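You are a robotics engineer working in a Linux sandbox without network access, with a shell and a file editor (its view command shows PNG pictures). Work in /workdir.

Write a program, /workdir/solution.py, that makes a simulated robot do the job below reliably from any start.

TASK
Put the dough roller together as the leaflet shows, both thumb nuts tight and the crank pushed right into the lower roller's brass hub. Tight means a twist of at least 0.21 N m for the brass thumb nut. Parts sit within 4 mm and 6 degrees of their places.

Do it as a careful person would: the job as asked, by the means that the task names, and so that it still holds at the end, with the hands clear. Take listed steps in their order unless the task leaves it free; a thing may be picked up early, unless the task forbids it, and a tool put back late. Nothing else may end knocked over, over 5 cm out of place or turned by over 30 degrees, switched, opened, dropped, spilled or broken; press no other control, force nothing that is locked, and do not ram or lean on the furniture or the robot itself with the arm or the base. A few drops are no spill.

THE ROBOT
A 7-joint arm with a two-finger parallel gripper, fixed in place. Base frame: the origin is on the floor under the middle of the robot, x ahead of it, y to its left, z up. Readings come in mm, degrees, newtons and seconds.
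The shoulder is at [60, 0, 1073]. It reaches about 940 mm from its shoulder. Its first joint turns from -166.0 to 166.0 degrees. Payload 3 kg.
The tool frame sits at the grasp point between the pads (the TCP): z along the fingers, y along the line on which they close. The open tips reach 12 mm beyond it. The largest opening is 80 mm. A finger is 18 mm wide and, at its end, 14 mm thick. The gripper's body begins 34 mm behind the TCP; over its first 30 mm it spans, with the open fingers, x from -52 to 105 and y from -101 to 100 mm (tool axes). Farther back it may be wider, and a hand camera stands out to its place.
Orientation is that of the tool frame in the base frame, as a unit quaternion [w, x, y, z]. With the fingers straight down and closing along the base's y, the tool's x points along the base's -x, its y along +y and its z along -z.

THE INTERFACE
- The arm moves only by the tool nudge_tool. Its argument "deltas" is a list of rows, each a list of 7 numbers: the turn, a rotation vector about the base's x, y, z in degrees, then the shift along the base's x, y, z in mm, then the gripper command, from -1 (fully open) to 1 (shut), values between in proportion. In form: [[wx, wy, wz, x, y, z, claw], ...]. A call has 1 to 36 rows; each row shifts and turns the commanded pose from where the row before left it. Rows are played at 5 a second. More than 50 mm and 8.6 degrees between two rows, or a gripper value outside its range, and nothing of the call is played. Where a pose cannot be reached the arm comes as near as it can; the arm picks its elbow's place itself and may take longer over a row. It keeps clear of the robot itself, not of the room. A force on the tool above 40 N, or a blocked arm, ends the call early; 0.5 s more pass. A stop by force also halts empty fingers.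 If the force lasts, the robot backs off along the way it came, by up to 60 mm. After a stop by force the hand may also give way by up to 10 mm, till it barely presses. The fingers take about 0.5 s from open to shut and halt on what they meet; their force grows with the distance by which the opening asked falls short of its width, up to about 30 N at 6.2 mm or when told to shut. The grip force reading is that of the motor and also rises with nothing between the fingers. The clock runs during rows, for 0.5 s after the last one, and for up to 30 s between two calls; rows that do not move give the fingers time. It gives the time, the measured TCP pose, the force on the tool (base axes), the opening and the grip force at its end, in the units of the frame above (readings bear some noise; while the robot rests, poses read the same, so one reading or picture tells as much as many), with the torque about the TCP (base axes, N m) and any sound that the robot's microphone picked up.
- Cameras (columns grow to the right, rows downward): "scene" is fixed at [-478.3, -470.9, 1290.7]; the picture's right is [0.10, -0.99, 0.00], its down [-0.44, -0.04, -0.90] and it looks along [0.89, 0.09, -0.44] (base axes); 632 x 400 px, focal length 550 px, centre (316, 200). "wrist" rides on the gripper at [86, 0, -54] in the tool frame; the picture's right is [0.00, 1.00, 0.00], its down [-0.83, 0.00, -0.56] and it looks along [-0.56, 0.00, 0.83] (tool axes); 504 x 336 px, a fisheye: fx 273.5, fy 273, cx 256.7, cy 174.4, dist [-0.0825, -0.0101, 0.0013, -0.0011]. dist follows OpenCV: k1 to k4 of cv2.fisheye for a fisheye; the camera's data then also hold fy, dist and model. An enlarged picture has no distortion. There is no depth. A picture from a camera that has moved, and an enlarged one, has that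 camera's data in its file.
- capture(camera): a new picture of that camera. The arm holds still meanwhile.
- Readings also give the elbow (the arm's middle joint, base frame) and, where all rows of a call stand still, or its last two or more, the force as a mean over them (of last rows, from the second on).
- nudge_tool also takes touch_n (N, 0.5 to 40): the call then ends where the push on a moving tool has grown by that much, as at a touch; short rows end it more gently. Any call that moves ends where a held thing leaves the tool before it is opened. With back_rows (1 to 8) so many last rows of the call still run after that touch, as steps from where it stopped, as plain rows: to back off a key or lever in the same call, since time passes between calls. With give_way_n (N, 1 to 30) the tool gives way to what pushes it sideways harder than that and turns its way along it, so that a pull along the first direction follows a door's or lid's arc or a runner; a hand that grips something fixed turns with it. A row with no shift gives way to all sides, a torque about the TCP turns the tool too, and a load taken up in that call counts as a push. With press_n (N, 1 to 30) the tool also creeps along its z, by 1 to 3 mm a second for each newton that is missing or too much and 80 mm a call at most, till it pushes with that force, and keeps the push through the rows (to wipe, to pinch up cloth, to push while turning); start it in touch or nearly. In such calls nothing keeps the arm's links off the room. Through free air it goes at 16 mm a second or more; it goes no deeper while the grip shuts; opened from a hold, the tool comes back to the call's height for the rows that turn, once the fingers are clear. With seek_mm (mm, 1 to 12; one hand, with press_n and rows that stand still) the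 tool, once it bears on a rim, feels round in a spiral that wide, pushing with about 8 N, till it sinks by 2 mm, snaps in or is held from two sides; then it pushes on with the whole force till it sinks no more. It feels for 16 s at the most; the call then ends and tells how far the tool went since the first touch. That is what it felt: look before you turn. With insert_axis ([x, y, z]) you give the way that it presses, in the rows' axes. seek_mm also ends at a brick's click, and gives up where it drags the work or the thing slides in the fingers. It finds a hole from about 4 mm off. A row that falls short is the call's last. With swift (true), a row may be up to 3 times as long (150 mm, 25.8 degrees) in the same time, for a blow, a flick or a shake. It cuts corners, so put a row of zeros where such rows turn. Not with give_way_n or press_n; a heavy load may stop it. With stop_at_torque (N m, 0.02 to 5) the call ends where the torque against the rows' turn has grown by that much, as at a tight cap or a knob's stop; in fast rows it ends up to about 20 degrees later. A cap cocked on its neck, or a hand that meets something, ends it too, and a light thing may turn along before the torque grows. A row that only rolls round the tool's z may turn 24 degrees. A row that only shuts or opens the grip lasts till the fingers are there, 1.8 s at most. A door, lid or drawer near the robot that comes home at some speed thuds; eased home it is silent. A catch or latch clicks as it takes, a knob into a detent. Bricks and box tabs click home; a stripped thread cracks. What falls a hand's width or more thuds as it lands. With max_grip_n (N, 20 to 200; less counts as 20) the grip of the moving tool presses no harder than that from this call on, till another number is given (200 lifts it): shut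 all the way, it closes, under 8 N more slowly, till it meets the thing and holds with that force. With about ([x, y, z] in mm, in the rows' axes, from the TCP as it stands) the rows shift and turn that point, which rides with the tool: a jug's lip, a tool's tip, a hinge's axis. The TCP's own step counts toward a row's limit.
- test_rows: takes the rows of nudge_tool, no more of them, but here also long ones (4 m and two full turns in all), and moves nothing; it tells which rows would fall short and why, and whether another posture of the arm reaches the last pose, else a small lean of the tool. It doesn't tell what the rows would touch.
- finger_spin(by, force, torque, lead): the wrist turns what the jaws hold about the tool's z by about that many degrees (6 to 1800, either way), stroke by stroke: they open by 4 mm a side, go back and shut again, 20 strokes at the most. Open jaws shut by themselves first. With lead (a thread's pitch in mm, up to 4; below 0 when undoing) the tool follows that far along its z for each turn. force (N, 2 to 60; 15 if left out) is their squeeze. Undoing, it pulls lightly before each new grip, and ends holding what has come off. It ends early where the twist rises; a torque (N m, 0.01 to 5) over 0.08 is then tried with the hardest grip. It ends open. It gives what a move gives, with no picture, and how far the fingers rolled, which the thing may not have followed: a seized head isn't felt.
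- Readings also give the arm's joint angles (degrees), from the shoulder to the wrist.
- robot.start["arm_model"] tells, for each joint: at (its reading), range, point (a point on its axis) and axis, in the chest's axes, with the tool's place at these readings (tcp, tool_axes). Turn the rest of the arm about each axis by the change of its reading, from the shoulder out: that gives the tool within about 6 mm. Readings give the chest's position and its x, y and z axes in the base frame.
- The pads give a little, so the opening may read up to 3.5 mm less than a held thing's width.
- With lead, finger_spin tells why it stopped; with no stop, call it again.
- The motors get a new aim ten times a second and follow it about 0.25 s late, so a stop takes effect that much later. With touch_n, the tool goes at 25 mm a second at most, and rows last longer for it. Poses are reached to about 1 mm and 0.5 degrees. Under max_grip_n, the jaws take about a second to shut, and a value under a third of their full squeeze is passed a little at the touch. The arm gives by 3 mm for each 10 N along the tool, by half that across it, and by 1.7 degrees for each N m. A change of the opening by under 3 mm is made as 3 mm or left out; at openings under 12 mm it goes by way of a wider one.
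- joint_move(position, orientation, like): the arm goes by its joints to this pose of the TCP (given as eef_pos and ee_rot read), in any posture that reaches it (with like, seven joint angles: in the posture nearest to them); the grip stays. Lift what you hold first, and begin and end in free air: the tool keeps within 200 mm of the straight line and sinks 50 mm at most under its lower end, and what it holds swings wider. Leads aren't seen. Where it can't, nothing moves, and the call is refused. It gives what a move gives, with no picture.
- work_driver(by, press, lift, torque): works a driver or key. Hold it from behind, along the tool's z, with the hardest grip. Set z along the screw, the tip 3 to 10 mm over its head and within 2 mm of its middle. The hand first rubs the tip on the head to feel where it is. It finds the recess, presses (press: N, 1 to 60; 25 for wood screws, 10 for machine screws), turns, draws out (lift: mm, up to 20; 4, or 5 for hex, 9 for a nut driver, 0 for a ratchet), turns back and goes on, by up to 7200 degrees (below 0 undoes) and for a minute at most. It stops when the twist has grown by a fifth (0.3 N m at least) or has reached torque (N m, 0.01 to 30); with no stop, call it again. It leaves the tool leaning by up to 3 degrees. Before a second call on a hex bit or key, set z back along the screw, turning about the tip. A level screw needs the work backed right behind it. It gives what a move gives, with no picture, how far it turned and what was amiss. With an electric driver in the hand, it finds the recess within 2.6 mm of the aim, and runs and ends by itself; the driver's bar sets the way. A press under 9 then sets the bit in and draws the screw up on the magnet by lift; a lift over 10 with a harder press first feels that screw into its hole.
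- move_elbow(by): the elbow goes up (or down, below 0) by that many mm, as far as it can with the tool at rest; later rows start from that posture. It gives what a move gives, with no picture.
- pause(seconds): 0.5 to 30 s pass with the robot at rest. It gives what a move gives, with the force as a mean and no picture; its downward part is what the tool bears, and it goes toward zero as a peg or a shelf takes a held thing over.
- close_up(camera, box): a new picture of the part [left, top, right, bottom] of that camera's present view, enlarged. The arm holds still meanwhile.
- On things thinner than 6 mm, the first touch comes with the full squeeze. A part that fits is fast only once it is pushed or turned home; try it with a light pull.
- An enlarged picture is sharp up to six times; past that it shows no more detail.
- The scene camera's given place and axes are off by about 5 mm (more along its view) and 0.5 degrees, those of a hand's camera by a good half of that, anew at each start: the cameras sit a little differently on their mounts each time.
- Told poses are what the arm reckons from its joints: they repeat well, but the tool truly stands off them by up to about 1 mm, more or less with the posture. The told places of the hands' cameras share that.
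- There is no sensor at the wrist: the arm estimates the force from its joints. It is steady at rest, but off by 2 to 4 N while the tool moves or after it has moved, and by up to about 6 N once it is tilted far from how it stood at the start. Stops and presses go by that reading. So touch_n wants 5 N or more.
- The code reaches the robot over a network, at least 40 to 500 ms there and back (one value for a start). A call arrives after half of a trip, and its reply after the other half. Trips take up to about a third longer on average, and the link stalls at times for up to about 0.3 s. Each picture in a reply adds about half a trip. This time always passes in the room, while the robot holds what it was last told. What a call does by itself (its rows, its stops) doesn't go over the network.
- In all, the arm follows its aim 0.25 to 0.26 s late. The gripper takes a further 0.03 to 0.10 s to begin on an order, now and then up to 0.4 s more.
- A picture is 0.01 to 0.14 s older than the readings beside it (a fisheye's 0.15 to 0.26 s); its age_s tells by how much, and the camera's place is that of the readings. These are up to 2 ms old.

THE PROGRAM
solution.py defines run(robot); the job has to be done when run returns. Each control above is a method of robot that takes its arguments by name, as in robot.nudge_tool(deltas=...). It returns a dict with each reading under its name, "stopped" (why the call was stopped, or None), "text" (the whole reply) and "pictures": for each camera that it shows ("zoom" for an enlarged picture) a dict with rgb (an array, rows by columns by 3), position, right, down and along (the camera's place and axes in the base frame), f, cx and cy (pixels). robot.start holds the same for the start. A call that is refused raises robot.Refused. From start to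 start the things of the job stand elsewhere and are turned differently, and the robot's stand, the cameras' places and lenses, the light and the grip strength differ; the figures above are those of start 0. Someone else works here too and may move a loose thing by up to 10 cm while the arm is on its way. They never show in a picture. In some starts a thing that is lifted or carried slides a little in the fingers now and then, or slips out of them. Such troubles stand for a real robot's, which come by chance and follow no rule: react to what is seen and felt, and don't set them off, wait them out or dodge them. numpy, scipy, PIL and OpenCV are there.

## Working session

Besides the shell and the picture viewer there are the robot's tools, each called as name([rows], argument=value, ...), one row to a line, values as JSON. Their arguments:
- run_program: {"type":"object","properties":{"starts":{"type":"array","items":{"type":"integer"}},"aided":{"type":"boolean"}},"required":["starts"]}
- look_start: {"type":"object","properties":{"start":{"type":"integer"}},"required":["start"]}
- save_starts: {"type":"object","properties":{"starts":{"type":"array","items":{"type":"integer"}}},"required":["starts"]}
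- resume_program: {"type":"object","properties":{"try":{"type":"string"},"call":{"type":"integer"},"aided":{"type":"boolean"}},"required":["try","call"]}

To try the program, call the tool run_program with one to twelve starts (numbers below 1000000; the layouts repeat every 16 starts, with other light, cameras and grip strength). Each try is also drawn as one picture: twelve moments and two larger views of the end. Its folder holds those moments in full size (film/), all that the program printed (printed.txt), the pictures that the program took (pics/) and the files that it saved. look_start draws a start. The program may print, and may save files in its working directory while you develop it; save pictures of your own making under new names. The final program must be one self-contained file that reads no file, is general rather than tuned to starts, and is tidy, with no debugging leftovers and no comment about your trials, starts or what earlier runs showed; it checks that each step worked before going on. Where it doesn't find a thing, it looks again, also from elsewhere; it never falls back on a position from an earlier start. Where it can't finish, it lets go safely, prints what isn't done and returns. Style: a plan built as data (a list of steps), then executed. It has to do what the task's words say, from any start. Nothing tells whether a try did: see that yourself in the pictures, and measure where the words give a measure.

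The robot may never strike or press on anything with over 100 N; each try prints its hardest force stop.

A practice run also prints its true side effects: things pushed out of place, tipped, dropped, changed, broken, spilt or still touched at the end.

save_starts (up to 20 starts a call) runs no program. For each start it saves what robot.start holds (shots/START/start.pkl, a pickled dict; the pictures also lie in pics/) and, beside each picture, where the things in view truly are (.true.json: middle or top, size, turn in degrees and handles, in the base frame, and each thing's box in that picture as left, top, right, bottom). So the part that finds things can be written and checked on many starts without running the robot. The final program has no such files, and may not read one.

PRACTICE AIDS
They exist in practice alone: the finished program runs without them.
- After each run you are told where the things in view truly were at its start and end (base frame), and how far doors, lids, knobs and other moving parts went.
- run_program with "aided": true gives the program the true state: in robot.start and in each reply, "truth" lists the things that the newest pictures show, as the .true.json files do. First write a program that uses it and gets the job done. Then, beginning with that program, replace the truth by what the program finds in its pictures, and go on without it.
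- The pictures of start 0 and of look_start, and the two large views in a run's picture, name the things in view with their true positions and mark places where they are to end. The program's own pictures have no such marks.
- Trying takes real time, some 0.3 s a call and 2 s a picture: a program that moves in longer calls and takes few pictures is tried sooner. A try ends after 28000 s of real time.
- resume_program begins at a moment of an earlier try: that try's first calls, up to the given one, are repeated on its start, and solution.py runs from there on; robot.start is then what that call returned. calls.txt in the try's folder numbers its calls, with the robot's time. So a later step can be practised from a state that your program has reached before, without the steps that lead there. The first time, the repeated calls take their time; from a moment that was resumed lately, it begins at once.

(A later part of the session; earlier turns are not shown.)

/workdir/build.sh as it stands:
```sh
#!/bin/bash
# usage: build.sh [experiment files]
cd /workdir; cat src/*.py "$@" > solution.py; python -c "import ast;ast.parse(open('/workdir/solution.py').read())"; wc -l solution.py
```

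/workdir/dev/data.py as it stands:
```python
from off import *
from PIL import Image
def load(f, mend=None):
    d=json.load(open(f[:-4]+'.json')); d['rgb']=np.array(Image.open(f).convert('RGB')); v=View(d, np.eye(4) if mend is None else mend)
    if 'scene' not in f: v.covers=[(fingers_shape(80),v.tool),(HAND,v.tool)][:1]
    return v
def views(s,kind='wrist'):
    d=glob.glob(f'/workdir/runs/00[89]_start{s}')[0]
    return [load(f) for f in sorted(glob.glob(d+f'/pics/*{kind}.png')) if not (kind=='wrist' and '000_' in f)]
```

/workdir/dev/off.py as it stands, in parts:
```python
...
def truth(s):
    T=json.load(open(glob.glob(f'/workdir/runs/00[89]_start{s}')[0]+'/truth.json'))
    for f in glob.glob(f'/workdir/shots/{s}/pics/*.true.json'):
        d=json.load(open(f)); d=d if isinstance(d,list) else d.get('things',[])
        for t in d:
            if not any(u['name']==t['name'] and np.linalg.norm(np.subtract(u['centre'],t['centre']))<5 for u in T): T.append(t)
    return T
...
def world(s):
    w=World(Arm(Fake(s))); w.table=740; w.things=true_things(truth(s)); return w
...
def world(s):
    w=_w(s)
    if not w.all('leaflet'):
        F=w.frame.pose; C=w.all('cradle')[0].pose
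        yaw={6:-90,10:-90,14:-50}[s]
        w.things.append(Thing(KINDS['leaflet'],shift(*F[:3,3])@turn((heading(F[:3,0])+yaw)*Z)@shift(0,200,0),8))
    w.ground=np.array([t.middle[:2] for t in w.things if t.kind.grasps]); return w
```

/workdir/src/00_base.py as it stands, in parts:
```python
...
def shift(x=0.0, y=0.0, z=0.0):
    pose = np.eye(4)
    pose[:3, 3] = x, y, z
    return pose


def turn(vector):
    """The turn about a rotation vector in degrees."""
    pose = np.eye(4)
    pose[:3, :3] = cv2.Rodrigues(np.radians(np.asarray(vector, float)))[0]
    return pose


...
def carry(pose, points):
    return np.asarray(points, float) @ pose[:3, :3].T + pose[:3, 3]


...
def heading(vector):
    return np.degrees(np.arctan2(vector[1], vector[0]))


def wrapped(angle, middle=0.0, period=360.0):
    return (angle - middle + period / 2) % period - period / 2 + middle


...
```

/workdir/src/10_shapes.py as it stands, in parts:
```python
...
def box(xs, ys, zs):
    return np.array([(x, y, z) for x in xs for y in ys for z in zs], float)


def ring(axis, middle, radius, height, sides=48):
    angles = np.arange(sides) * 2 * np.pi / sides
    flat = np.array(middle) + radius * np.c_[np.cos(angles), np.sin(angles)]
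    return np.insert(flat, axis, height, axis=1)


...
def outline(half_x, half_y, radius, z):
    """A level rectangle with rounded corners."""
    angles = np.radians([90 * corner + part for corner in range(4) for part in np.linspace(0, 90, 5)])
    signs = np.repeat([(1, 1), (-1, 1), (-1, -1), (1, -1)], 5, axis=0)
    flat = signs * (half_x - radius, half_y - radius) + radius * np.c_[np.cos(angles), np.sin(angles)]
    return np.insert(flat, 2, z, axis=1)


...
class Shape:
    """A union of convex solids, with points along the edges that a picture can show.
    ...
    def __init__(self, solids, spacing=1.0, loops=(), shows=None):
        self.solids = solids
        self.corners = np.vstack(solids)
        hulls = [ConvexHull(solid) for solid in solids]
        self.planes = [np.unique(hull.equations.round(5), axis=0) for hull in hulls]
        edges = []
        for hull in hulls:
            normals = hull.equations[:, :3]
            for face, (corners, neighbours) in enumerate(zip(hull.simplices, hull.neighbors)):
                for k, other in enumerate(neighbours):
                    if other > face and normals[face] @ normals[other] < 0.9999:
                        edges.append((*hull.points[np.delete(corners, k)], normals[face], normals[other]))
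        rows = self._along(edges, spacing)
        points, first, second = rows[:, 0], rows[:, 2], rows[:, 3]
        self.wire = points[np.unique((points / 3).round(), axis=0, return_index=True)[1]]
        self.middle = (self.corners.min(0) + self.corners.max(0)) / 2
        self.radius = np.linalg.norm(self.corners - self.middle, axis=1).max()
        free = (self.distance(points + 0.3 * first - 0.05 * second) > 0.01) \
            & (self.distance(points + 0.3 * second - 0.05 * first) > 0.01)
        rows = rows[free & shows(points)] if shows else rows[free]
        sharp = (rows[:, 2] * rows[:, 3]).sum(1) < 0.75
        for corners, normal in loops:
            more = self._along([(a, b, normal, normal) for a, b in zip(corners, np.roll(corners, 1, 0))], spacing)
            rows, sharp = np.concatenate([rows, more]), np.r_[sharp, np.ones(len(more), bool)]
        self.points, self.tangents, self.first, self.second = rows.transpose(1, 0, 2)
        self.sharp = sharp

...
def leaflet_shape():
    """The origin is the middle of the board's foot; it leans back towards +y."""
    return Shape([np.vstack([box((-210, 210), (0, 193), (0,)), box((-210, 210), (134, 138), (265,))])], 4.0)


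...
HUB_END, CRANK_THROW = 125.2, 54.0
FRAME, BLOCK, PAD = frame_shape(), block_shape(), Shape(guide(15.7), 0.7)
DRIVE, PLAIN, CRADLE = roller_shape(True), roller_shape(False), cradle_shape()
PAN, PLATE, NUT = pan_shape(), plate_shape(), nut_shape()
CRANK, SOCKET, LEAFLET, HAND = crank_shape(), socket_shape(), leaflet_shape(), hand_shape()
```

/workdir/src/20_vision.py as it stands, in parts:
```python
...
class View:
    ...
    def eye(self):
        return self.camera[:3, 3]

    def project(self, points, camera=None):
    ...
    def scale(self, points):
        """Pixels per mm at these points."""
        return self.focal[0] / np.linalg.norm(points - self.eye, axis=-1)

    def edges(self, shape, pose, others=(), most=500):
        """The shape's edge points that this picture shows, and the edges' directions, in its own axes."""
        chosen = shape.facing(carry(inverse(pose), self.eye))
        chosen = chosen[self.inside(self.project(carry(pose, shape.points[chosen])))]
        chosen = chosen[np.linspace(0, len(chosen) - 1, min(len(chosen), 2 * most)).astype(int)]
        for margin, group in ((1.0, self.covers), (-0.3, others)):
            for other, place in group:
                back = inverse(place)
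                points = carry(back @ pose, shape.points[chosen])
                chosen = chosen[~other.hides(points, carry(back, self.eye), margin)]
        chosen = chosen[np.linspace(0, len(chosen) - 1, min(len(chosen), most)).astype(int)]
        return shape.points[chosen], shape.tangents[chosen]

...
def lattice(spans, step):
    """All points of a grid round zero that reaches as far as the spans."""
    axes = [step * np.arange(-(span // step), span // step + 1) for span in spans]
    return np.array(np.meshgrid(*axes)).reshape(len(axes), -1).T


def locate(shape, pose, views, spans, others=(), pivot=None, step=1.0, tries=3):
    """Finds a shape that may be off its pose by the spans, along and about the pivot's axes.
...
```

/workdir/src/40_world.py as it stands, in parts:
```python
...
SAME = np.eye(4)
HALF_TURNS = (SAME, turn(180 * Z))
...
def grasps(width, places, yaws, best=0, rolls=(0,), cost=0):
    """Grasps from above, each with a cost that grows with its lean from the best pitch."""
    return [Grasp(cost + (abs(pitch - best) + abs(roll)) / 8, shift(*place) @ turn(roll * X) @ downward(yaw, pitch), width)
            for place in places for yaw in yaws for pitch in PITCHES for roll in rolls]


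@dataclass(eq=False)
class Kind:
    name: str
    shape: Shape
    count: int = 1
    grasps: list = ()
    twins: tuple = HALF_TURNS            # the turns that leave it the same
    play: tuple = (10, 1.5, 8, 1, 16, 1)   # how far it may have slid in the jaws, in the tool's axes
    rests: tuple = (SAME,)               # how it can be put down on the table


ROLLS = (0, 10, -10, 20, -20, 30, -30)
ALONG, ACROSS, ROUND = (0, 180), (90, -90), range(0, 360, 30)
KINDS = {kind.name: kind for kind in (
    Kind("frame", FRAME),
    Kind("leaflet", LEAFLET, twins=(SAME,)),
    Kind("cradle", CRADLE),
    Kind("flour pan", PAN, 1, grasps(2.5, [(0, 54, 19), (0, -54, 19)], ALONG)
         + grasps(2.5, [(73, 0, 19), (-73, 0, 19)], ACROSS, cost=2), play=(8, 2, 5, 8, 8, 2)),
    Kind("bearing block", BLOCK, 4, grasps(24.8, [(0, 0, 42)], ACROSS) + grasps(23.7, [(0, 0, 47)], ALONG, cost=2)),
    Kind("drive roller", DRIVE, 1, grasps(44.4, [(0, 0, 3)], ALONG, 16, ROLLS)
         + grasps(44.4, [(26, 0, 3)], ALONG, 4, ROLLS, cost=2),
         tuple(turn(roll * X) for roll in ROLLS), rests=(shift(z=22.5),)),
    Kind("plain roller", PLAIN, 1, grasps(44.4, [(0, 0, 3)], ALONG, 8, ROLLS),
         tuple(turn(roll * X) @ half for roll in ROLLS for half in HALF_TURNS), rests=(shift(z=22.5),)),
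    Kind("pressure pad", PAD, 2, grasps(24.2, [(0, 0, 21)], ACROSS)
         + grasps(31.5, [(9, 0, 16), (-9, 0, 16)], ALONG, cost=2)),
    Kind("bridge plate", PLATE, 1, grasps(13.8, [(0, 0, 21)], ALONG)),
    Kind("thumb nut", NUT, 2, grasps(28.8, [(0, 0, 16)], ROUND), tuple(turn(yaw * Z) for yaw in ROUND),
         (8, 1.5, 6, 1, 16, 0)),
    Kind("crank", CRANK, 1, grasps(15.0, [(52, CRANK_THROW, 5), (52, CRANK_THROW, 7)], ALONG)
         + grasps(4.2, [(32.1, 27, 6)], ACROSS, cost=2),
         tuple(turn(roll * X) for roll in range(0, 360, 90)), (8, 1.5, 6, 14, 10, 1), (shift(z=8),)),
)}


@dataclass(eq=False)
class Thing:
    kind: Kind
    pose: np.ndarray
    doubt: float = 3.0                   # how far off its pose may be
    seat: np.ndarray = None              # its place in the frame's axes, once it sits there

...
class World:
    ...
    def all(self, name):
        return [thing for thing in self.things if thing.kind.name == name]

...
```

View /tmp/a.png

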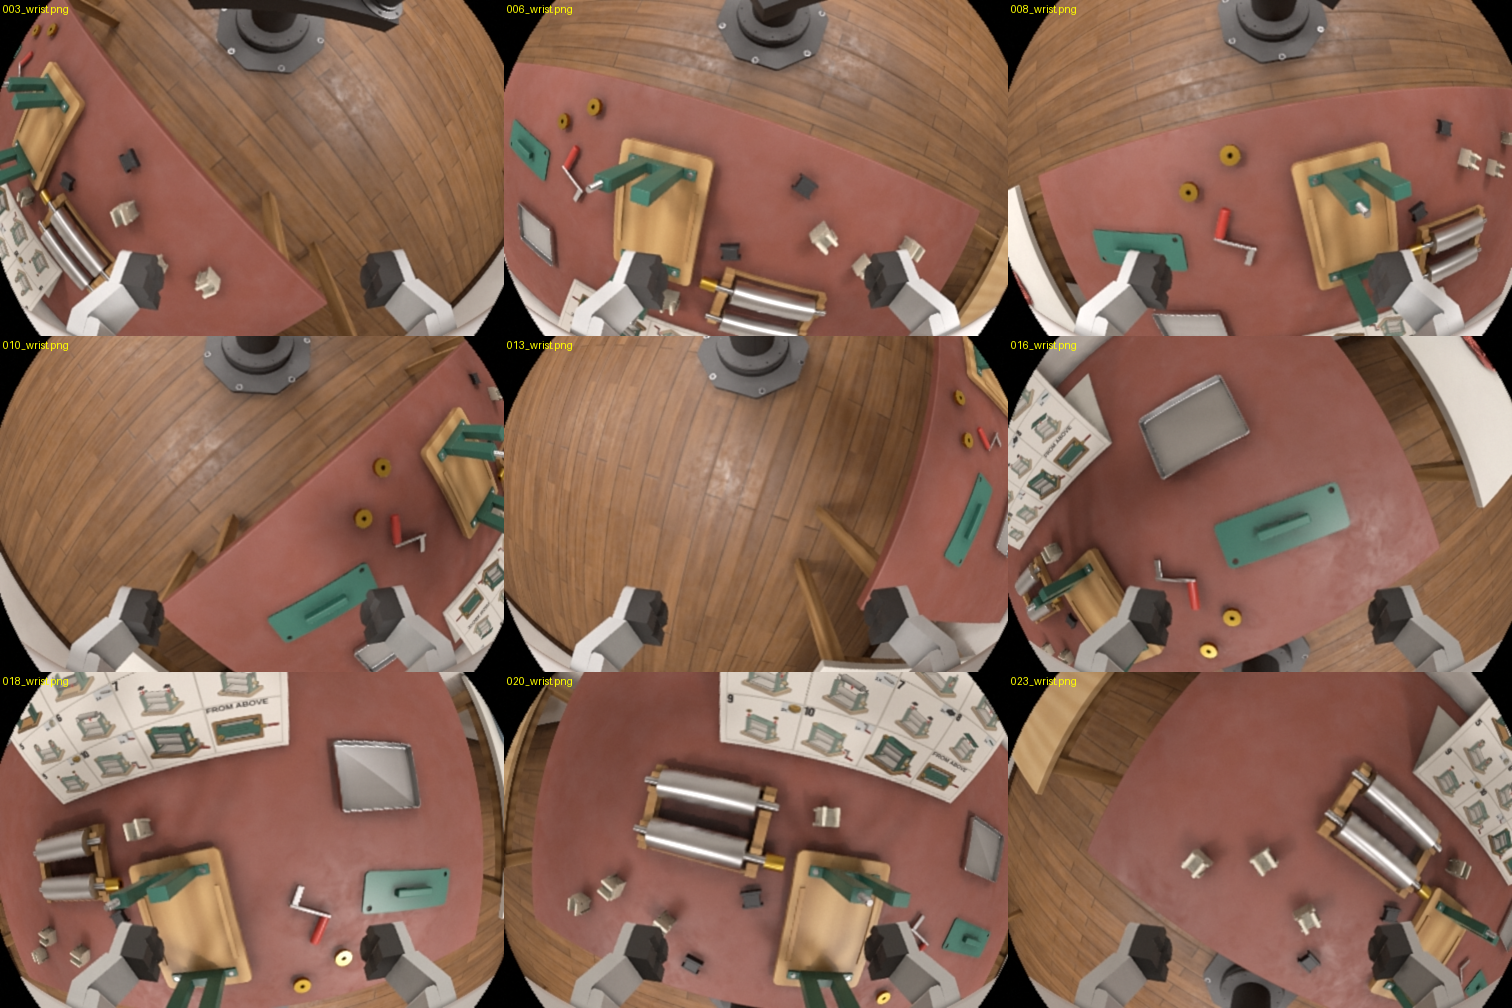

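```bash
cd /workdir && python - <<'E'
s=open('src/10_shapes.py').read()
s=s.replace('''        edges = []
        for hull in hulls:''','''        self.faces = np.vstack([hull.points[hull.simplices] for hull in hulls])
        edges = []
        for hull in hulls:''')
s=s.replace('''    return Shape([np.vstack([box((-210, 210), (0, 193), (0,)), box((-210, 210), (134, 138), (265,))])], 4.0)''',
'''    return Shape([np.vstack([box((-210, 210), (0, 193), (0,)), box((-210, 210), (140, 146), (265,))])], 4.0,
                 shows=lambda p: (p[:, 1] < p[:, 2] + 1) & (p[:, 2] < 200))''')
open('src/10_shapes.py','w').write(s)
s=open('src/20_vision.py').read()
s=s.replace('''    def edges(self, shape''','''    def silhouette(self, shape, pose, border):
        """The pixels that a shape covers, with a border of that many round it."""
        mask, share = np.zeros(self.size[::-1], np.uint8), np.arange(6)[:, None] / 6
        rims = shape.faces[:, :, None] * (1 - share) + np.roll(shape.faces, -1, 1)[:, :, None] * share
        for rim in self.project(carry(pose, rims.reshape(-1, 18, 3))).round().astype(np.int32):
            cv2.fillPoly(mask, [rim], 1)
        return cv2.dilate(mask, cv2.getStructuringElement(cv2.MORPH_ELLIPSE, (2 * border + 1,) * 2)) > 0

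    def edges(self, shape''')
open('src/20_vision.py','w').write(s)

s=open('src/40_world.py').read()
s=s.replace('''    shape: Shape
    count: int = 1
''','''    shape: Shape
    looks: dict                          # for each colour, points of the shape that have it
    count: int = 1
''')
s=s.replace('''@dataclass(eq=False)
class Kind:''','''def dots(xs, ys, zs, counts):
    """A grid of points between these limits."""
    return box(*(np.linspace(*ends, count) for ends, count in zip((xs, ys, zs), counts)))


def level(half_x, half_y, z, counts):
    return dots((-half_x, half_x), (-half_y, half_y), (z, z), (*counts, 1))


@dataclass(eq=False)
class Kind:''')
a=s.index("KINDS = {"); b=s.index("@dataclass(eq=False)\nclass Thing")
s=s[:a]+'''KINDS = {kind.name: kind for kind in (
    Kind("frame", FRAME, {WOOD: level(104, 67, 22, (6, 4)), GREEN: dots((-85, 85), (-24, 24), (45, 145), (2, 2, 4))}),
    Kind("leaflet", LEAFLET, {PALE: level(198, 0, 0, (12, 1)).repeat(4, 0) + np.tile(
        np.outer((10, 60, 110, 160), (0, 0.55, 1)), (12, 1))}, twins=(SAME,)),
    Kind("drive roller", DRIVE, {PALE: level(64, 9, 6, (7, 2)), BRASS: dots((104, 121), (-4, 4), (0, 0), (3, 2, 1))}, 1,
         grasps(44.4, [(0, 0, 3)], ALONG, 16, ROLLS) + grasps(44.4, [(26, 0, 3)], ALONG, 4, ROLLS, cost=2),
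         tuple(turn(roll * X) for roll in ROLLS), rests=(shift(z=22.5),)),
    Kind("plain roller", PLAIN, {PALE: np.vstack([level(64, 9, 6, (7, 2)), level(93, 0, 0, (2, 1))])}, 1,
         grasps(44.4, [(0, 0, 3)], ALONG, 8, ROLLS),
         tuple(turn(roll * X) @ half for roll in ROLLS for half in HALF_TURNS), rests=(shift(z=22.5),)),
    Kind("cradle", CRADLE, {WOOD: np.vstack([level(84, 58, 27, (2, 7)), level(60, 61, 10, (4, 2))])}),
    Kind("bridge plate", PLATE, {GREEN: level(90, 29, 6, (7, 3))}, 1, grasps(13.8, [(0, 0, 21)], ALONG)),
    Kind("flour pan", PAN, {PALE: level(64, 45, 4, (6, 4))}, 1, grasps(2.5, [(0, 54, 19), (0, -54, 19)], ALONG)
         + grasps(2.5, box((-25, 25), (-54, 54), (19,)), ALONG, cost=1.5)
         + grasps(2.5, [(73, 0, 19), (-73, 0, 19)], ACROSS, cost=2), play=(8, 2, 5, 8, 8, 2)),
    Kind("crank", CRANK, {RED: dots((40, 77), (51, 57), (2, 2), (5, 2, 1)),
                          PALE: np.vstack([dots((5, 30), (0, 0), (0, 0), (4, 1, 1)), dots((32, 32), (12, 40), (0, 0), (1, 4, 1))])}, 1,
         grasps(15.0, [(52, CRANK_THROW, 5), (52, CRANK_THROW, 7)], ALONG) + grasps(4.2, [(32.1, 27, 6)], ACROSS, cost=2),
         tuple(turn(roll * X) for roll in range(0, 360, 90)), (8, 1.5, 6, 14, 10, 1), (shift(z=8),)),
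    Kind("bearing block", BLOCK, {PALE: dots((-8, 8), (-9, 9), (6, 40), (2, 2, 4))}, 4,
         grasps(24.8, [(0, 0, 42)], ACROSS) + grasps(23.7, [(0, 0, 47)], ALONG, cost=2)),
    Kind("pressure pad", PAD, {BLACK: dots((-8, 8), (-9, 9), (4, 13), (3, 3, 2))}, 2,
         grasps(24.2, [(0, 0, 21)], ACROSS) + grasps(31.5, [(9, 0, 16), (-9, 0, 16)], ALONG, cost=2)),
    Kind("thumb nut", NUT, {BRASS: ring(2, (0, 0), 9, 14, 10)}, 2, grasps(28.8, [(0, 0, 16)], ROUND),
         tuple(turn(yaw * Z) for yaw in ROUND), (8, 1.5, 6, 1, 16, 0)),
)}


'''+s[b:]
open('src/40_world.py','w').write(s)
E
cat > src/35_survey.py <<'E'


# ---------------------------------------------------------------- finding things by their colours

TABLE, WOOD, GREEN, PALE, BRASS, BLACK, RED = range(7)
# log(red / green), log(green / blue) and log(brightness) as against the table's, then their spreads
TINTS = np.array([(0, 0, 0, 0.07, 0.05, 0.4), (-0.19, 0.28, 0.15, 0.08, 0.09, 0.4), (-0.82, 0.04, -0.2, 0.16, 0.1, 0.4),
                  (-0.37, -0.04, 0.35, 0.08, 0.06, 0.28), (-0.12, 0.85, -0.1, 0.15, 0.22, 0.5),
                  (-0.38, -0.11, -0.48, 0.09, 0.05, 0.22), (0.42, 0, 0, 0.12, 0.07, 0.4)], np.float32)
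TABLE_TINT = (0.45, 0.15)


def colours_of(rgb):
    """For each pixel, how likely each of the colours is."""
    red, green, blue = np.log(cv2.GaussianBlur(rgb.astype(np.float32), (0, 0), 0.8) + 6).transpose(2, 0, 1)
    tints = np.dstack([red - green, green - blue, (red + green + blue) / 3])
    table = np.array([*TABLE_TINT, 4.6])
    for window in (0.14, 0.1, 0.07, 0.05):
        chosen = tints[(abs(tints[..., :2] - table[:2]) < window).all(2)]
        table = np.median(chosen, axis=0) if len(chosen) > 1500 else table
    misfit = ((((tints - table)[:, :, None] - TINTS[:, :3]) / TINTS[:, 3:]) ** 2).sum(3)
    odds = (1 + misfit / 6) ** -5
    return (odds / (odds.sum(2, keepdims=True) + 1e-3)).astype(np.float32)


class Survey:
    """Wide pictures of the table, in which one thing after another is found and then blanked out."""

    def __init__(self, views, table, shoulder):
        self.views, self.table = views, table
        self.colours = [colours_of(view.rgb) for view in views]
        for view, colours in zip(views, self.colours):
            rows, columns = np.indices(colours.shape[:2])
            colours[np.hypot(columns - view.middle[0], rows - view.middle[1]) > 0.93 * view.focal[0]] = 0
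            colours[view.silhouette(*view.covers[0], 8) | (rows > 0.88 * len(rows))] = 0
            colours[[0, -1]] = colours[:, [0, -1]] = 0
        cells = lattice((1000, 1000), 10) + shoulder[:2]
        mask = self.share(self.at_height(cells, 0)[:, None], [TABLE]).reshape(201, 201) > 0.6
        _, labels, sizes, _ = cv2.connectedComponentsWithStats(cv2.erode(mask.astype(np.uint8), None))
        top = cells[labels.ravel() == 1 + sizes[1:, -1].argmax()] if mask.sum() > 400 else cells
        self.ground = top[ConvexHull(top).vertices]

    def at_height(self, places, height):
        return np.insert(places, 2, self.table + height, axis=-1)

    def share(self, points, colours):
        """For each set of points, the share that the pictures show in one of these colours."""
        found, seen = 0.0, 0.0
        for view, shown in zip(self.views, self.colours):
            columns, rows = np.moveaxis(np.clip(view.project(points) + 0.5, 0, view.size - 1).astype(int), -1, 0)
            weight = view.scale(points.mean(-2)) ** 3
            found = found + weight * shown[..., colours].sum(2)[rows, columns].mean(-1)
            seen = seen + weight * shown.sum(2)[rows, columns].mean(-1)
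        return found / (seen + 0.03)

    def blank(self, thing):
        """Takes a found thing out of the pictures."""
        colours = [*thing.kind.looks, PALE, BLACK] if thing.kind.name != "leaflet" else list(range(7))
        for view, shown in zip(self.views, self.colours):
            shown[view.silhouette(thing.shape, thing.pose, 2)[..., None] & np.isin(range(7), colours)] = 0

    def likeliest(self, kind, rest):
        """The pose on the table at which a kind's colours match best, and how well (0 to 1)."""
        colours, shape = list(kind.looks), kind.shape
        middle = carry(rest, kind.looks[colours[0]]).mean(0)
        rest, step = shift(*(-middle * (1, 1, 0))) @ rest, np.clip(shape.radius / 14, 3, 10)
        footprint = carry(rest, shape.corners)[:, :2]
        ways = ring(2, (0, 0), 1, 0, 16)[:, :2]
        rim = np.insert(footprint[(footprint @ ways.T).argmax(0)] + 7 * ways, 2, 0, axis=1)
        places = lattice((900, 900), step) + self.ground.mean(0)
        places = self.at_height(places[Delaunay(self.ground).find_simplex(places) >= 0], 0)
        around = carry(rest, kind.looks[colours[0]])
        probe = ring(2, (0, 0), np.median(np.linalg.norm(around[:, :2], axis=1)) / 2, middle[2], 4)
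        for points, count in ((probe, 1500), (np.vstack([around, carry(turn(90 * Z), around)])[::3], 500)):
            places = places[np.argsort(-self.share(places[:, None] + points, colours[:1]))[:count]]
        best = 0.0, None
        for yaw in np.arange(0, 360, np.degrees(2 * step / shape.radius)):
            turned = turn(yaw * Z)
            inside = [self.share(places[:, None] + carry(turned @ rest, points), [colour])
                      for colour, points in kind.looks.items()]
            scores = np.prod(inside, axis=0) ** (1 / len(inside))
            scores *= 1 - 0.8 * self.share(places[:, None] + carry(turned, rim), colours)
            if scores.max() > best[0]:
                best = scores.max(), shift(*places[scores.argmax()]) @ turned @ rest
        return best
E
./build.sh; cat > dev/t_find.py <<'E'
from data import *
def sets(a):
    d=glob.glob(f'/workdir/runs/0[0-2]?_start{a}/truth.json')[0][:-11]
    return [load(f) for f in sorted(glob.glob(d+'/pics/*wrist.png'))[1:]]
def err(t,w):
    c=[u for u in w.things if u.kind is t.kind]; u=min(c,key=lambda u:np.linalg.norm(u.middle-t.middle))
    per=360 if t.kind.name in('crank','leaflet','drive roller') else 1 if 'nut' in t.kind.name else 180
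    return np.linalg.norm((u.middle-t.middle)[:2]), wrapped(heading(t.pose[:3,0])-heading(u.pose[:3,0]),0,per)
if __name__=='__main__':
  for a in map(int,sys.argv[1:]):
    w=world(a%16); t0=time.time(); S=Survey(sets(a),740,w.arm.shoulder); print('start',a,'init %.1f'%(time.time()-t0)); found=[]
    for kind in KINDS.values():
        for k in range(kind.count+1):
            t0=time.time(); sc,P=S.likeliest(kind,kind.rests[0]); t1=time.time()
            if k==kind.count: print('      next %.2f'%sc); break
            t=Thing(kind,P); e0=err(t,w); big=kind.shape.radius>35
            f=locate(kind.shape,P,S.views,(12,12,6*('roller' in kind.name),0,0,8 if big else 90),[(u.shape,u.pose) for u in found],step=3 if big else 2)
            t.pose=f.pose; found.append(t); S.blank(t)
            print('  %-14s score %.2f err %.1f %.0f | sup %.2f n %d err %.1f %.0f  t %.1f %.1f'%(kind.name,sc,*e0,f.support,f.count,*err(t,w),t1-t0,time.time()-t1),end='' if k==kind.count-1 else '\n')
E
cd dev; python t_find.py 22
```

```text
1062 solution.py
start 22 init 1.0
  frame          score 0.68 err 5.5 1 | sup 0.49 n 4500 err 2.5 -1  t 6.8 2.2      next 0.16
  leaflet        score 0.83 err 193.5 -117 | sup 0.42 n 472 err 185.7 -121  t 8.8 0.4      next 0.87
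  drive roller   score 0.20 err 191.1 -93 | sup 0.35 n 2613 err 177.6 -96  t 5.7 1.0      next 0.15
  plain roller   score 0.86 err 240.1 30 | sup 0.45 n 875 err 225.8 24  t 3.9 0.9      next 0.87
  cradle         score 0.45 err 480.7 -44 | sup 0.12 n 2440 err 497.8 -39  t 4.1 0.8      next 0.47
  bridge plate   score 0.82 err 1.3 -3 | sup 0.50 n 4500 err 2.2 0  t 4.0 1.2      next 0.29
  flour pan      score 0.69 err 364.6 -84 | sup 0.37 n 684 err 381.2 -73  t 3.9 0.6      next 0.80
  crank          score 0.63 err 6.6 -3 | sup 0.55 n 4233 err 6.5 -0  t 5.6 1.5      next 0.31
  bearing block  score 0.63 err 187.5 80 | sup 0.30 n 2422 err 192.4 4  t 3.6 2.0
  bearing block  score 0.56 err 334.5 -54 | sup 0.27 n 3000 err 325.4 -10  t 3.3 2.5
  bearing block  score 0.56 err 402.4 80 | sup 0.35 n 3287 err 414.2 -12  t 3.3 2.9
  bearing block  score 0.49 err 335.7 23 | sup 0.20 n 2235 err 329.5 -28  t 3.3 2.2      next 0.60
  pressure pad   score 0.72 err 5.3 -77 | sup 0.48 n 2420 err 2.1 -6  t 2.4 2.0
  pressure pad   score 0.67 err 1.4 -82 | sup 0.56 n 2309 err 1.8 -1  t 2.5 1.6      next 0.24
  thumb nut      score 0.84 err 3.7 0 | sup 0.58 n 963 err 3.1 -0  t 1.9 1.2
  thumb nut      score 0.79 err 2.7 -0 | sup 0.65 n 892 err 2.7 0  t 1.9 1.1      next 0.69
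```

```bash
cd /workdir && python - <<'E'
s=open('src/40_world.py').read()
a=s.index('    Kind("leaflet"'); b=s.index('    Kind("drive roller"')
s=s[:a]+'''    Kind("leaflet", LEAFLET, {PALE: np.vstack([level(200, 0, 0, (11, 1)) + (0, 0.55 * z, z) for z in (10, 50)]),
                              TABLE: np.vstack([level(200, 0, 0, (7, 1)) - 12 * Y, level(225, 12, 0, (2, 3))])},
         twins=(SAME,)),
'''+s[b:]
open('src/40_world.py','w').write(s)
s=open('src/35_survey.py').read()
a=s.index("    def at_height"); b=s.index("    def blank")
s=s[:a]+'''    def at_height(self, places):
        return np.insert(places, 2, self.table, axis=-1)

    def share(self, points, colours):
        """For each set of points, the share that the pictures show in one of these colours. Near views count more."""
        found, seen = 0.0, 0.0
        for view, shown in zip(self.views, self.colours):
            columns, rows = np.moveaxis(np.clip(view.project(points) + 0.5, 0, view.size - 1).astype(int), -1, 0)
            mean = shown[rows, columns].mean(1) * view.scale(points.mean(1))[:, None] ** 3
            found, seen = found + mean[:, colours].sum(1), seen + mean.sum(1)
        return found / (seen + 0.03)

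'''+s[b:]
s=s.replace("self.at_height(cells, 0)","self.at_height(cells)")
a=s.index("    def likeliest")
s=s[:a]+'''    def likeliest(self, kind, rest):
        """The pose on the table at which a kind's colours match best, and how well (0 to 1)."""
        colours, shape = list(kind.looks), kind.shape
        middle = carry(rest, kind.looks[colours[0]]).mean(0)
        rest, step = shift(*(-middle * (1, 1, 0))) @ rest, np.clip(shape.radius / 12, 4, 10)
        main = carry(rest, kind.looks[colours[0]])
        footprint, ways = carry(rest, shape.corners) * (1, 1, 0), ring(2, (0, 0), 1, 0, 8)
        rim = footprint[(footprint @ ways.T).argmax(0)] + 8 * ways
        rim = np.vstack([rim, (rim + np.roll(rim, 1, 0)) / 2])
        places = self.at_height(places_within(self.ground, step))
        places = places[self.share(places[:, None] + middle[2] * Z, colours[:1]) > 0.25]
        yaws = np.arange(0, 360, np.degrees(2 * step / shape.radius)) if shape.radius > SMALL else (0, 45)
        guesses = [(np.zeros(1), SAME, np.zeros((1, 3)))]
        for yaw in yaws if len(places) else ():
            turned = turn(yaw * Z)
            chosen = places[np.argsort(-self.share(places[:, None] + carry(turned, main[::5]), colours[:1]))[:250]]
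            inside = [self.share(chosen[:, None] + carry(turned @ rest, points), [colour])
                      for colour, points in kind.looks.items()]
            outside = self.share(chosen[:, None] + carry(turned, rim), colours[:1]) * (TABLE not in colours)
            guesses.append((np.prod(inside, axis=0) ** (1 / len(inside)) * (1 - 0.8 * outside), turned, chosen))
        scores, turned, chosen = max(guesses, key=lambda guess: guess[0].max())
        return scores.max(), shift(*chosen[scores.argmax()]) @ turned @ rest
'''
s=s.replace('''class Survey:''','''def places_within(corners, step, margin=0.0):
    """The points of a level grid that lie inside a convex outline."""
    places = lattice(np.ptp(corners, axis=0) / 2, step) + (corners.min(0) + corners.max(0)) / 2
    sides = ConvexHull(corners).equations
    return places[(places @ sides[:, :2].T + sides[:, 2]).max(1) < -margin]


class Survey:''')
s=s.replace("TABLE_TINT = (0.45, 0.15)\n","TABLE_TINT = (0.45, 0.15)\nSMALL = 35.0                             # the colours of a thing with a smaller radius don't tell how it is turned\n")
s=s.replace('''colours = [*thing.kind.looks, PALE, BLACK] if thing.kind.name != "leaflet" else list(range(7))''','''colours = range(7) if TABLE in thing.kind.looks else list(thing.kind.looks)''')
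open('src/35_survey.py','w').write(s)
E
./build.sh; cd dev; python t_find.py 22
```

```text
1068 solution.py
start 22 init 1.0
  frame          score 0.74 err 1.1 1 | sup 0.50 n 4500 err 2.5 -1  t 1.6 2.1      next 0.10
  leaflet        score 0.86 err 53.6 -1 | sup 0.61 n 1095 err 52.8 -2  t 3.0 0.5      next 0.64
  drive roller   score 0.66 err 2.2 1 | sup 0.58 n 3073 err 4.5 0  t 0.9 1.1      next 0.57
  plain roller   score 0.75 err 563.4 38 | sup 0.25 n 2078 err 551.5 31  t 0.8 1.0      next 0.69
  cradle         score 0.42 err 484.3 -48 | sup 0.13 n 2398 err 502.8 -49  t 0.7 0.9      next 0.42
  bridge plate   score 0.82 err 2.3 -2 | sup 0.51 n 4500 err 2.7 1  t 0.6 1.3      next 0.01
  flour pan      score 0.51 err 35.9 1 | sup 0.56 n 2263 err 25.1 -1  t 1.1 1.0      next 0.44
  crank          score 0.65 err 3.0 2 | sup 0.55 n 4221 err 1.2 -3  t 0.3 1.4      next 0.00
  bearing block  score 0.76 err 3.6 66 | sup 0.49 n 2618 err 4.2 3  t 0.2 2.0
  bearing block  score 0.71 err 3.9 8 | sup 0.47 n 3266 err 0.8 1  t 0.2 2.7
  bearing block  score 0.71 err 1.4 -62 | sup 0.50 n 3734 err 3.2 3  t 0.2 2.5
  bearing block  score 0.68 err 3.1 -9 | sup 0.55 n 3056 err 3.4 1  t 0.1 2.7      next 0.63
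  pressure pad   score 0.70 err 5.7 -66 | sup 0.50 n 2431 err 2.6 -2  t 0.2 2.1
  pressure pad   score 0.62 err 3.5 16 | sup 0.56 n 2279 err 1.9 -0  t 0.1 1.8      next 0.52
  thumb nut      score 0.84 err 2.1 0 | sup 0.59 n 960 err 3.0 0  t 0.1 1.0
  thumb nut      score 0.77 err 2.3 0 | sup 0.65 n 892 err 2.7 -0  t 0.2 1.4      next 0.66
```

```bash
cd /workdir/dev && cat > t_show.py <<'E'
from t_find import *
PAL=np.array([(150,70,70),(220,160,60),(0,170,90),(255,255,255),(255,255,0),(40,40,200),(255,0,0)],np.float32)
def show(S,things,ks):
    ims=[]
    for k in ks:
        v=S.views[k]; im=(S.colours[k]@PAL).astype(np.uint8)[...,::-1].copy()
        g=S.at_height(np.vstack([np.linspace(a,b,20) for a,b in zip(S.ground,np.roll(S.ground,1,0))]))
        for u in v.project(g): cv2.circle(im,tuple(u.round().astype(int)),1,(255,255,0),-1)
        for t in things:
            for u in v.project(carry(t.pose,t.shape.wire)): cv2.circle(im,tuple(u.round().astype(int)),0,(255,0,255),-1)
        ims.append(im)
    while len(ims)%3: ims.append(ims[0]*0)
    cv2.imwrite('/tmp/a.png',np.vstack([np.hstack(ims[k:k+3]) for k in range(0,len(ims),3)])); print('ok')
if __name__=='__main__':
    a=int(sys.argv[1]); w=world(a%16); S=Survey(sets(a),740,w.arm.shoulder); found=[]
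    for kind in list(KINDS.values())[:int(sys.argv[2])]:
        sc,P=S.likeliest(kind,kind.rests[0]); t=Thing(kind,P); found.append(t)
        t.pose=locate(kind.shape,P,S.views,(12,12,0,0,0,8),step=3).pose
        if len(found)<int(sys.argv[2]): S.blank(t)
    show(S,found[-1:],(1,2,3,5,6,8))
E
python t_show.py 22 4
```

```text
ok
```

View /tmp/a.png

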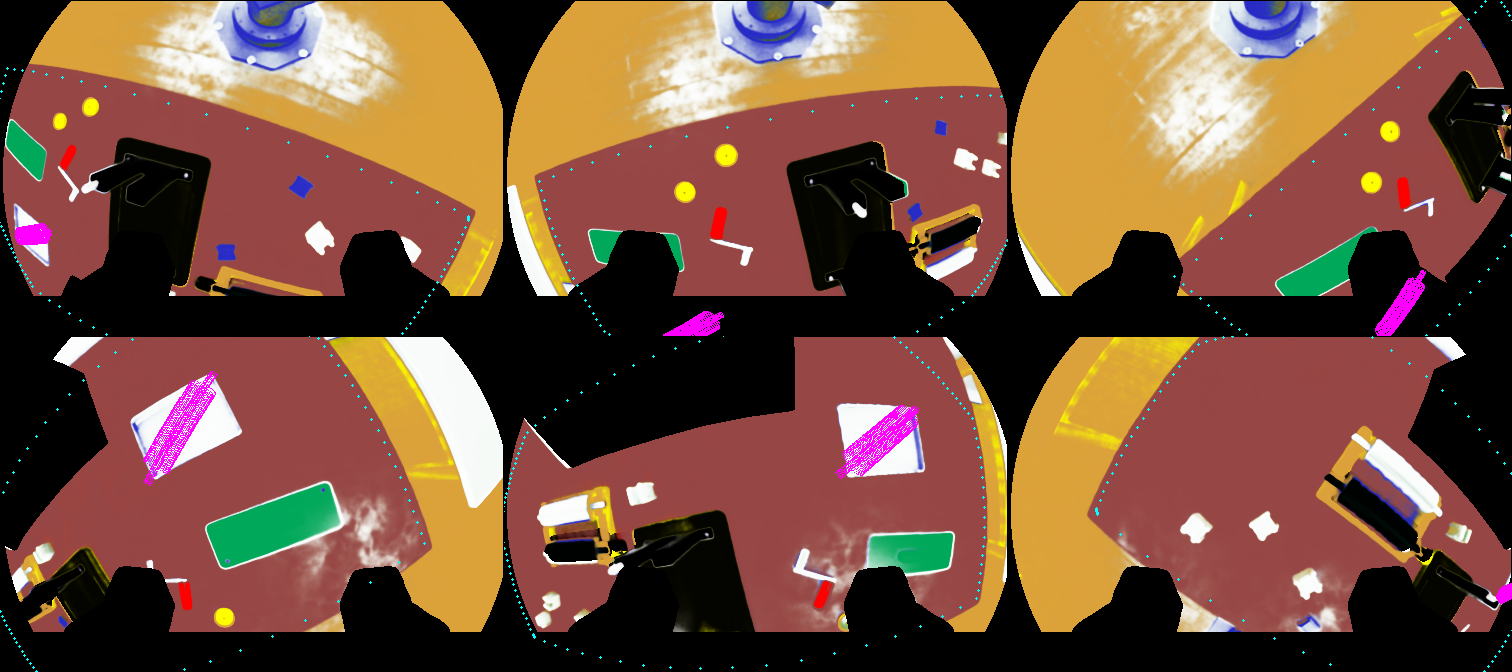

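```bash
cd /workdir && python - <<'E'
s=open('src/40_world.py').read()
a=s.index('    Kind("bridge plate"'); b=s.index('    Kind("crank"')
part=s[a:b]; s=s[:a]+s[b:]
a=s.index('    Kind("drive roller"'); s=s[:a]+part+s[a:]
open('src/40_world.py','w').write(s)
s=open('src/35_survey.py').read()
s=s.replace("TABLE, WOOD, GREEN, PALE, BRASS, BLACK, RED = range(7)","TABLE, WOOD, GREEN, PALE, BRASS, BLACK, RED, TAKEN = range(8)")
s=s.replace("    return (odds / (odds.sum(2, keepdims=True) + 1e-3)).astype(np.float32)","    odds = np.dstack([odds, np.full(red.shape, 1e-3)])\n    return (odds / odds.sum(2, keepdims=True)).astype(np.float32)")
a=s.index("        colours = range(7) if"); b=s.index("    def likeliest")
s=s[:a]+'''        others = np.array([colour not in thing.kind.looks and TABLE not in thing.kind.looks for colour in range(8)])
        for view, shown in zip(self.views, self.colours):
            covered = view.silhouette(thing.shape, thing.pose, 2)
            kept = shown * others
            # Another colour only counts as something else in front of the thing where it fills a patch.
            patch = cv2.morphologyEx(kept.sum(2), cv2.MORPH_OPEN, np.ones((7, 7))) > 0.6
            gone = covered & ~patch
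            shown[gone] = 0.3 * shown[gone].sum(1, keepdims=True) * np.eye(8)[TAKEN]

'''+s[b:]
s=s.replace("places_within(self.ground, step))","places_within(self.ground, step, shape.radius / 3 - 10))")
open('src/35_survey.py','w').write(s)
E
sed -i "s/print('      next %.2f'%sc)/print('      next %.2f'%sc,P[:2,3],min((round(np.linalg.norm((u.middle-P[:3,3])[:2])),u.kind.name) for u in found))/" dev/t_find.py
./build.sh; cd dev; python t_find.py 22
```

```text
1074 solution.py
start 22 init 1.0
  frame          score 0.74 err 1.1 1 | sup 0.50 n 4500 err 2.5 -1  t 1.6 2.1      next 0.10 [560.1 179.9] (269, 'frame')
  leaflet        score 0.86 err 53.6 -1 | sup 0.61 n 1095 err 52.8 -2  t 2.8 0.6      next 0.63 [482.1 661.2] (211, 'leaflet')
  bridge plate   score 0.81 err 2.3 -2 | sup 0.51 n 4500 err 2.7 1  t 0.7 1.0      next 0.00 [0. 0.] (631, 'frame')
  flour pan      score 0.74 err 15.8 2 | sup 0.72 n 2736 err 8.9 -0  t 0.9 0.8      next 0.46 [397.5 687.6] (266, 'frame')
  drive roller   score 0.65 err 2.2 1 | sup 0.58 n 3073 err 4.5 0  t 0.9 1.3      next 0.36 [583.8 307.9] (173, 'frame')
  plain roller   score 0.69 err 1.3 -0 | sup 0.53 n 2459 err 1.1 1  t 0.7 1.0      next 0.38 [162.9 673.7] (205, 'drive roller')
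  cradle         score 0.25 err 70.9 -0 | sup 0.33 n 2397 err 60.5 -4  t 0.5 1.3      next 0.20 [337.  630.8] (31, 'drive roller')
  crank          score 0.65 err 3.0 2 | sup 0.55 n 4221 err 1.2 -3  t 0.3 1.5      next 0.00 [-58.5 -54. ] (710, 'frame')
  bearing block  score 0.76 err 3.6 66 | sup 0.49 n 2618 err 4.2 3  t 0.1 2.0
  bearing block  score 0.71 err 3.9 8 | sup 0.47 n 3266 err 0.8 1  t 0.1 2.8
  bearing block  score 0.71 err 1.4 -62 | sup 0.50 n 3734 err 3.2 3  t 0.1 2.7
  bearing block  score 0.69 err 3.1 -9 | sup 0.53 n 2952 err 1.8 1  t 0.1 2.7      next 0.29 [752.1  71.9] (92, 'bridge plate')
  pressure pad   score 0.67 err 5.7 -66 | sup 0.50 n 2431 err 2.6 -2  t 0.2 2.0
  pressure pad   score 0.61 err 3.5 16 | sup 0.56 n 2279 err 1.9 -0  t 0.1 1.6      next 0.36 [364.1 675.9] (32, 'drive roller')
  thumb nut      score 0.83 err 2.1 0 | sup 0.59 n 960 err 3.0 0  t 0.1 1.4
  thumb nut      score 0.77 err 2.3 0 | sup 0.65 n 892 err 2.7 -0  t 0.1 1.3      next 0.20 [120.1 983.9] (302, 'bearing block')
```

```bash
cd /workdir && python - <<'E'
s=open('src/40_world.py').read()
a=s.index('    Kind("cradle"'); b=s.index('    Kind("crank"')
s=s[:a]+s[b:]
a=s.index('    Kind("drive roller"'); s=s[:a]+'''    Kind("cradle", CRADLE, {WOOD: np.vstack([box((-88, -80, 80, 88), (-60, -52, -16, 0, 16, 52, 60), (24,)), level(50, 62, 8, (3, 2))])}),
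'''+s[a:]
s=s.replace("level(64, 45, 4, (6, 4))","level(70, 51, 12, (6, 4))")
open('src/40_world.py','w').write(s)
E
cat > dev/t_find2.py <<'E'
from t_find import *
import collections
for a in map(int,sys.argv[1:]):
    w=world(a%16); t0=time.time(); S=Survey(sets(a),740,w.arm.shoulder); found=[]; out=[]
    for kind in KINDS.values():
        lo=[]
        for k in range(kind.count+1):
            sc,P=S.likeliest(kind,kind.rests[0])
            if k==kind.count: out.append('%s %.2f/%.2f/%.2f'%(kind.name.split()[0][:5],min(l[0] for l in lo),sc,min(l[1] for l in lo))); break
            t=Thing(kind,P); e0=err(t,w); big=kind.shape.radius>35
            vs=sorted(S.views,key=lambda v:np.linalg.norm(v.project(t.middle)-(256,130)))[:4]
            f=locate(kind.shape,P,vs,(12,12,6*('roller' in kind.name),0,0,8 if big else 90),[(u.shape,u.pose) for u in found],step=3 if big else 2)
            t.pose=f.pose; found.append(t); S.blank(t); e=err(t,w); lo.append((sc,f.support))
            if (e[0]>5.5 or abs(e[1])>8) and not (kind.name=='leaflet' and a%16 in (6,10,14)): print('  !!',a,'%-14s score %.2f err %.1f %.0f | sup %.2f n %d err %.1f %.0f'%(kind.name,sc,*e0,f.support,f.count,*e))
            if kind.name=='leaflet' and a>15 and a%16 in (6,10,14): print('  leaflet',a,f.pose[:2,3],heading(f.pose[:3,0]))
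    print(a,' '.join(out),'t %.0f'%(time.time()-t0))
E
./build.sh; cd dev; (python t_find2.py 18 22 26 0 1 3 > /tmp/p1.txt & python t_find2.py 30 23 29 4 5 8 > /tmp/p2.txt; wait; cat /tmp/p1.txt /tmp/p2.txt)
```

```text
1074 solution.py
  !! 18 flour pan      score 0.72 err 1.8 0 | sup 0.42 n 1536 err 6.9 2
  !! 18 cradle         score 0.27 err 69.1 -0 | sup 0.24 n 1756 err 76.4 -1
  !! 18 thumb nut      score 0.85 err 1.5 0 | sup 0.52 n 520 err 6.4 -0
18 frame 0.70/0.12/0.56 leafl 0.86/0.58/0.70 bridg 0.79/0.07/0.48 flour 0.72/0.50/0.42 cradl 0.27/0.22/0.24 drive 0.73/0.30/0.78 plain 0.76/0.33/0.65 crank 0.87/0.00/0.61 beari 0.72/0.39/0.52 press 0.64/0.28/0.54 thumb 0.74/0.22/0.50 t 32
  leaflet 22 [624.8 620.4] -43.23161985989257
  !! 22 flour pan      score 0.68 err 15.0 2 | sup 0.72 n 1223 err 5.5 -1
  !! 22 cradle         score 0.30 err 57.9 -0 | sup 0.30 n 1948 err 62.4 -0
  !! 22 bearing block  score 0.71 err 3.9 8 | sup 0.53 n 2000 err 5.7 -3
  !! 22 pressure pad   score 0.68 err 5.7 -66 | sup 0.57 n 681 err 3.6 -10
22 frame 0.74/0.10/0.50 leafl 0.86/0.63/0.61 bridg 0.81/0.00/0.54 flour 0.68/0.45/0.72 cradl 0.30/0.21/0.30 drive 0.66/0.36/0.63 plain 0.68/0.38/0.56 crank 0.65/0.00/0.56 beari 0.66/0.29/0.45 press 0.61/0.29/0.56 thumb 0.77/0.20/0.56 t 32
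  leaflet 26 [563.9 724.7] -45.829127457021315
  !! 26 flour pan      score 0.67 err 5.2 -3 | sup 0.68 n 1553 err 8.5 1
  !! 26 cradle         score 0.30 err 396.2 -71 | sup 0.22 n 1386 err 382.1 -73
  !! 26 drive roller   score 0.69 err 4.3 -3 | sup 0.53 n 1701 err 5.7 -0
  !! 26 bearing block  score 0.74 err 3.1 87 | sup 0.61 n 2000 err 5.9 0
  !! 26 thumb nut      score 0.79 err 0.1 0 | sup 0.58 n 520 err 6.5 -0
  !! 26 thumb nut      score 0.59 err 3.1 0 | sup 0.56 n 514 err 6.0 -0
26 frame 0.65/0.11/0.50 leafl 0.86/0.57/0.82 bridg 0.78/0.04/0.55 flour 0.67/0.43/0.68 cradl 0.30/0.27/0.22 drive 0.69/0.31/0.53 plain 0.69/0.42/0.54 crank 0.67/0.13/0.51 beari 0.74/0.47/0.51 press 0.65/0.26/0.54 thumb 0.59/0.18/0.56 t 33
  !! 0 cradle         score 0.32 err 55.0 3 | sup 0.31 n 2000 err 52.8 2
0 frame 0.78/0.17/0.64 leafl 0.84/0.63/0.82 bridg 0.92/0.00/0.80 flour 0.70/0.54/0.60 cradl 0.32/0.18/0.31 drive 0.76/0.29/0.73 plain 0.77/0.45/0.54 crank 0.93/0.00/0.76 beari 0.75/0.47/0.63 press 0.78/0.30/0.59 thumb 0.92/0.19/0.69 t 25
  !! 1 cradle         score 0.31 err 67.0 1 | sup 0.19 n 1918 err 81.0 1
  !! 1 drive roller   score 0.69 err 4.4 3 | sup 0.65 n 1593 err 5.6 1
  !! 1 plain roller   score 0.74 err 9.2 1 | sup 0.64 n 1381 err 7.0 1
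1 frame 0.69/0.15/0.63 leafl 0.85/0.62/0.75 bridg 0.93/0.00/0.83 flour 0.65/0.47/0.63 cradl 0.31/0.19/0.19 drive 0.69/0.29/0.65 plain 0.74/0.48/0.64 crank 0.71/0.00/0.57 beari 0.68/0.40/0.50 press 0.71/0.25/0.61 thumb 0.50/0.16/0.62 t 20
  !! 3 leaflet        score 0.81 err 7.4 0 | sup 0.82 n 516 err 7.2 -0
  !! 3 flour pan      score 0.72 err 22.1 -90 | sup 0.30 n 1557 err 24.2 82
  !! 3 cradle         score 0.29 err 62.9 6 | sup 0.20 n 1890 err 49.3 1
3 frame 0.76/0.16/0.55 leafl 0.81/0.60/0.82 bridg 0.85/0.00/0.58 flour 0.72/0.48/0.30 cradl 0.29/0.16/0.20 drive 0.68/0.29/0.72 plain 0.74/0.43/0.59 crank 0.81/0.00/0.70 beari 0.71/0.51/0.58 press 0.74/0.31/0.62 thumb 0.89/0.24/0.52 t 24
  leaflet 30 [482.1 670.2] -45.98371039352804
  !! 30 cradle         score 0.33 err 60.1 -4 | sup 0.32 n 1748 err 42.9 -2
30 frame 0.67/0.07/0.51 leafl 0.88/0.60/0.67 bridg 0.81/0.03/0.60 flour 0.68/0.47/0.57 cradl 0.33/0.19/0.32 drive 0.70/0.30/0.64 plain 0.71/0.39/0.55 crank 0.90/0.00/0.60 beari 0.68/0.39/0.54 press 0.71/0.31/0.56 thumb 0.85/0.15/0.51 t 33
  !! 23 leaflet        score 0.83 err 48.0 2 | sup 0.41 n 747 err 38.7 -0
  !! 23 cradle         score 0.32 err 66.1 -3 | sup 0.24 n 1935 err 58.2 -5
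  !! 23 bearing block  score 0.72 err 59.5 -33 | sup 0.29 n 2000 err 58.0 -16
23 frame 0.69/0.10/0.72 leafl 0.83/0.59/0.41 bridg 0.91/0.00/0.68 flour 0.62/0.42/0.43 cradl 0.32/0.23/0.24 drive 0.63/0.32/0.65 plain 0.69/0.64/0.64 crank 0.81/0.00/0.66 beari 0.72/0.69/0.29 press 0.73/0.21/0.60 thumb 0.85/0.22/0.76 t 34
  !! 29 cradle         score 0.27 err 65.5 4 | sup 0.25 n 1830 err 67.3 1
29 frame 0.75/0.11/0.61 leafl 0.87/0.59/0.89 bridg 0.80/0.00/0.81 flour 0.72/0.51/0.70 cradl 0.27/0.23/0.25 drive 0.78/0.34/0.73 plain 0.74/0.46/0.63 crank 0.82/0.00/0.62 beari 0.72/0.46/0.53 press 0.70/0.30/0.62 thumb 0.75/0.14/0.72 t 32
  !! 4 leaflet        score 0.65 err 195.7 -6 | sup 0.29 n 442 err 192.5 -4
  !! 4 flour pan      score 0.52 err 634.1 -43 | sup 0.57 n 1408 err 632.6 -50
  !! 4 cradle         score 0.31 err 43.6 -89 | sup 0.38 n 1299 err 43.2 -83
  !! 4 drive roller   score 0.59 err 118.0 -68 | sup 0.41 n 1345 err 114.4 -68
  !! 4 plain roller   score 0.65 err 166.4 16 | sup 0.56 n 958 err 170.3 9
4 frame 0.76/0.15/0.70 leafl 0.65/0.55/0.29 bridg 0.94/0.00/0.69 flour 0.52/0.46/0.57 cradl 0.31/0.23/0.38 drive 0.59/0.26/0.41 plain 0.65/0.55/0.56 crank 0.84/0.00/0.63 beari 0.73/0.66/0.70 press 0.78/0.28/0.62 thumb 0.90/0.32/0.71 t 23
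  !! 5 flour pan      score 0.72 err 7.7 3 | sup 0.55 n 1712 err 8.3 -1
  !! 5 cradle         score 0.29 err 63.9 -1 | sup 0.25 n 1719 err 65.7 -1
  !! 5 plain roller   score 0.74 err 5.8 7 | sup 0.55 n 1273 err 9.5 -0
5 frame 0.64/0.09/0.60 leafl 0.84/0.60/0.81 bridg 0.81/0.00/0.69 flour 0.72/0.56/0.55 cradl 0.29/0.16/0.25 drive 0.71/0.38/0.72 plain 0.74/0.51/0.55 crank 0.87/0.00/0.63 beari 0.76/0.44/0.53 press 0.86/0.24/0.59 thumb 0.87/0.27/0.55 t 20
  !! 8 cradle         score 0.28 err 84.6 -88 | sup 0.33 n 1803 err 81.7 88
8 frame 0.77/0.16/0.65 leafl 0.79/0.61/0.87 bridg 0.86/0.00/0.90 flour 0.74/0.60/0.58 cradl 0.28/0.28/0.33 drive 0.70/0.28/0.79 plain 0.73/0.46/0.71 crank 0.80/0.00/0.76 beari 0.68/0.27/0.61 press 0.80/0.28/0.72 thumb 0.84/0.10/0.72 t 23
```

```bash
cd /workdir/dev && python - <<'E'
from t_find import *
w=world(6); vs=sets(22); ims=[]
t=w.all('cradle')[0]
for v in (vs[7],vs[8],vs[6]):
    c=v.project(t.middle).round().astype(int); im=cv2.resize(v.rgb[...,::-1],None,fx=3,fy=3,interpolation=cv2.INTER_CUBIC)
    for u in v.project(carry(t.pose,t.shape.wire)): cv2.circle(im,tuple((u*3+1).round().astype(int)),0,(255,0,0),-1)
    for u in v.project(carry(t.pose,t.kind.looks[WOOD])): cv2.circle(im,tuple((u*3+1).round().astype(int)),2,(0,255,0),-1)
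    im=cv2.copyMakeBorder(im,300,300,300,300,0); ims.append(im[c[1]*3+60:c[1]*3+540,c[0]*3:c[0]*3+600])
cv2.imwrite('/tmp/a.png',np.hstack(ims)); print('ok')
E
```

```text
ok
```

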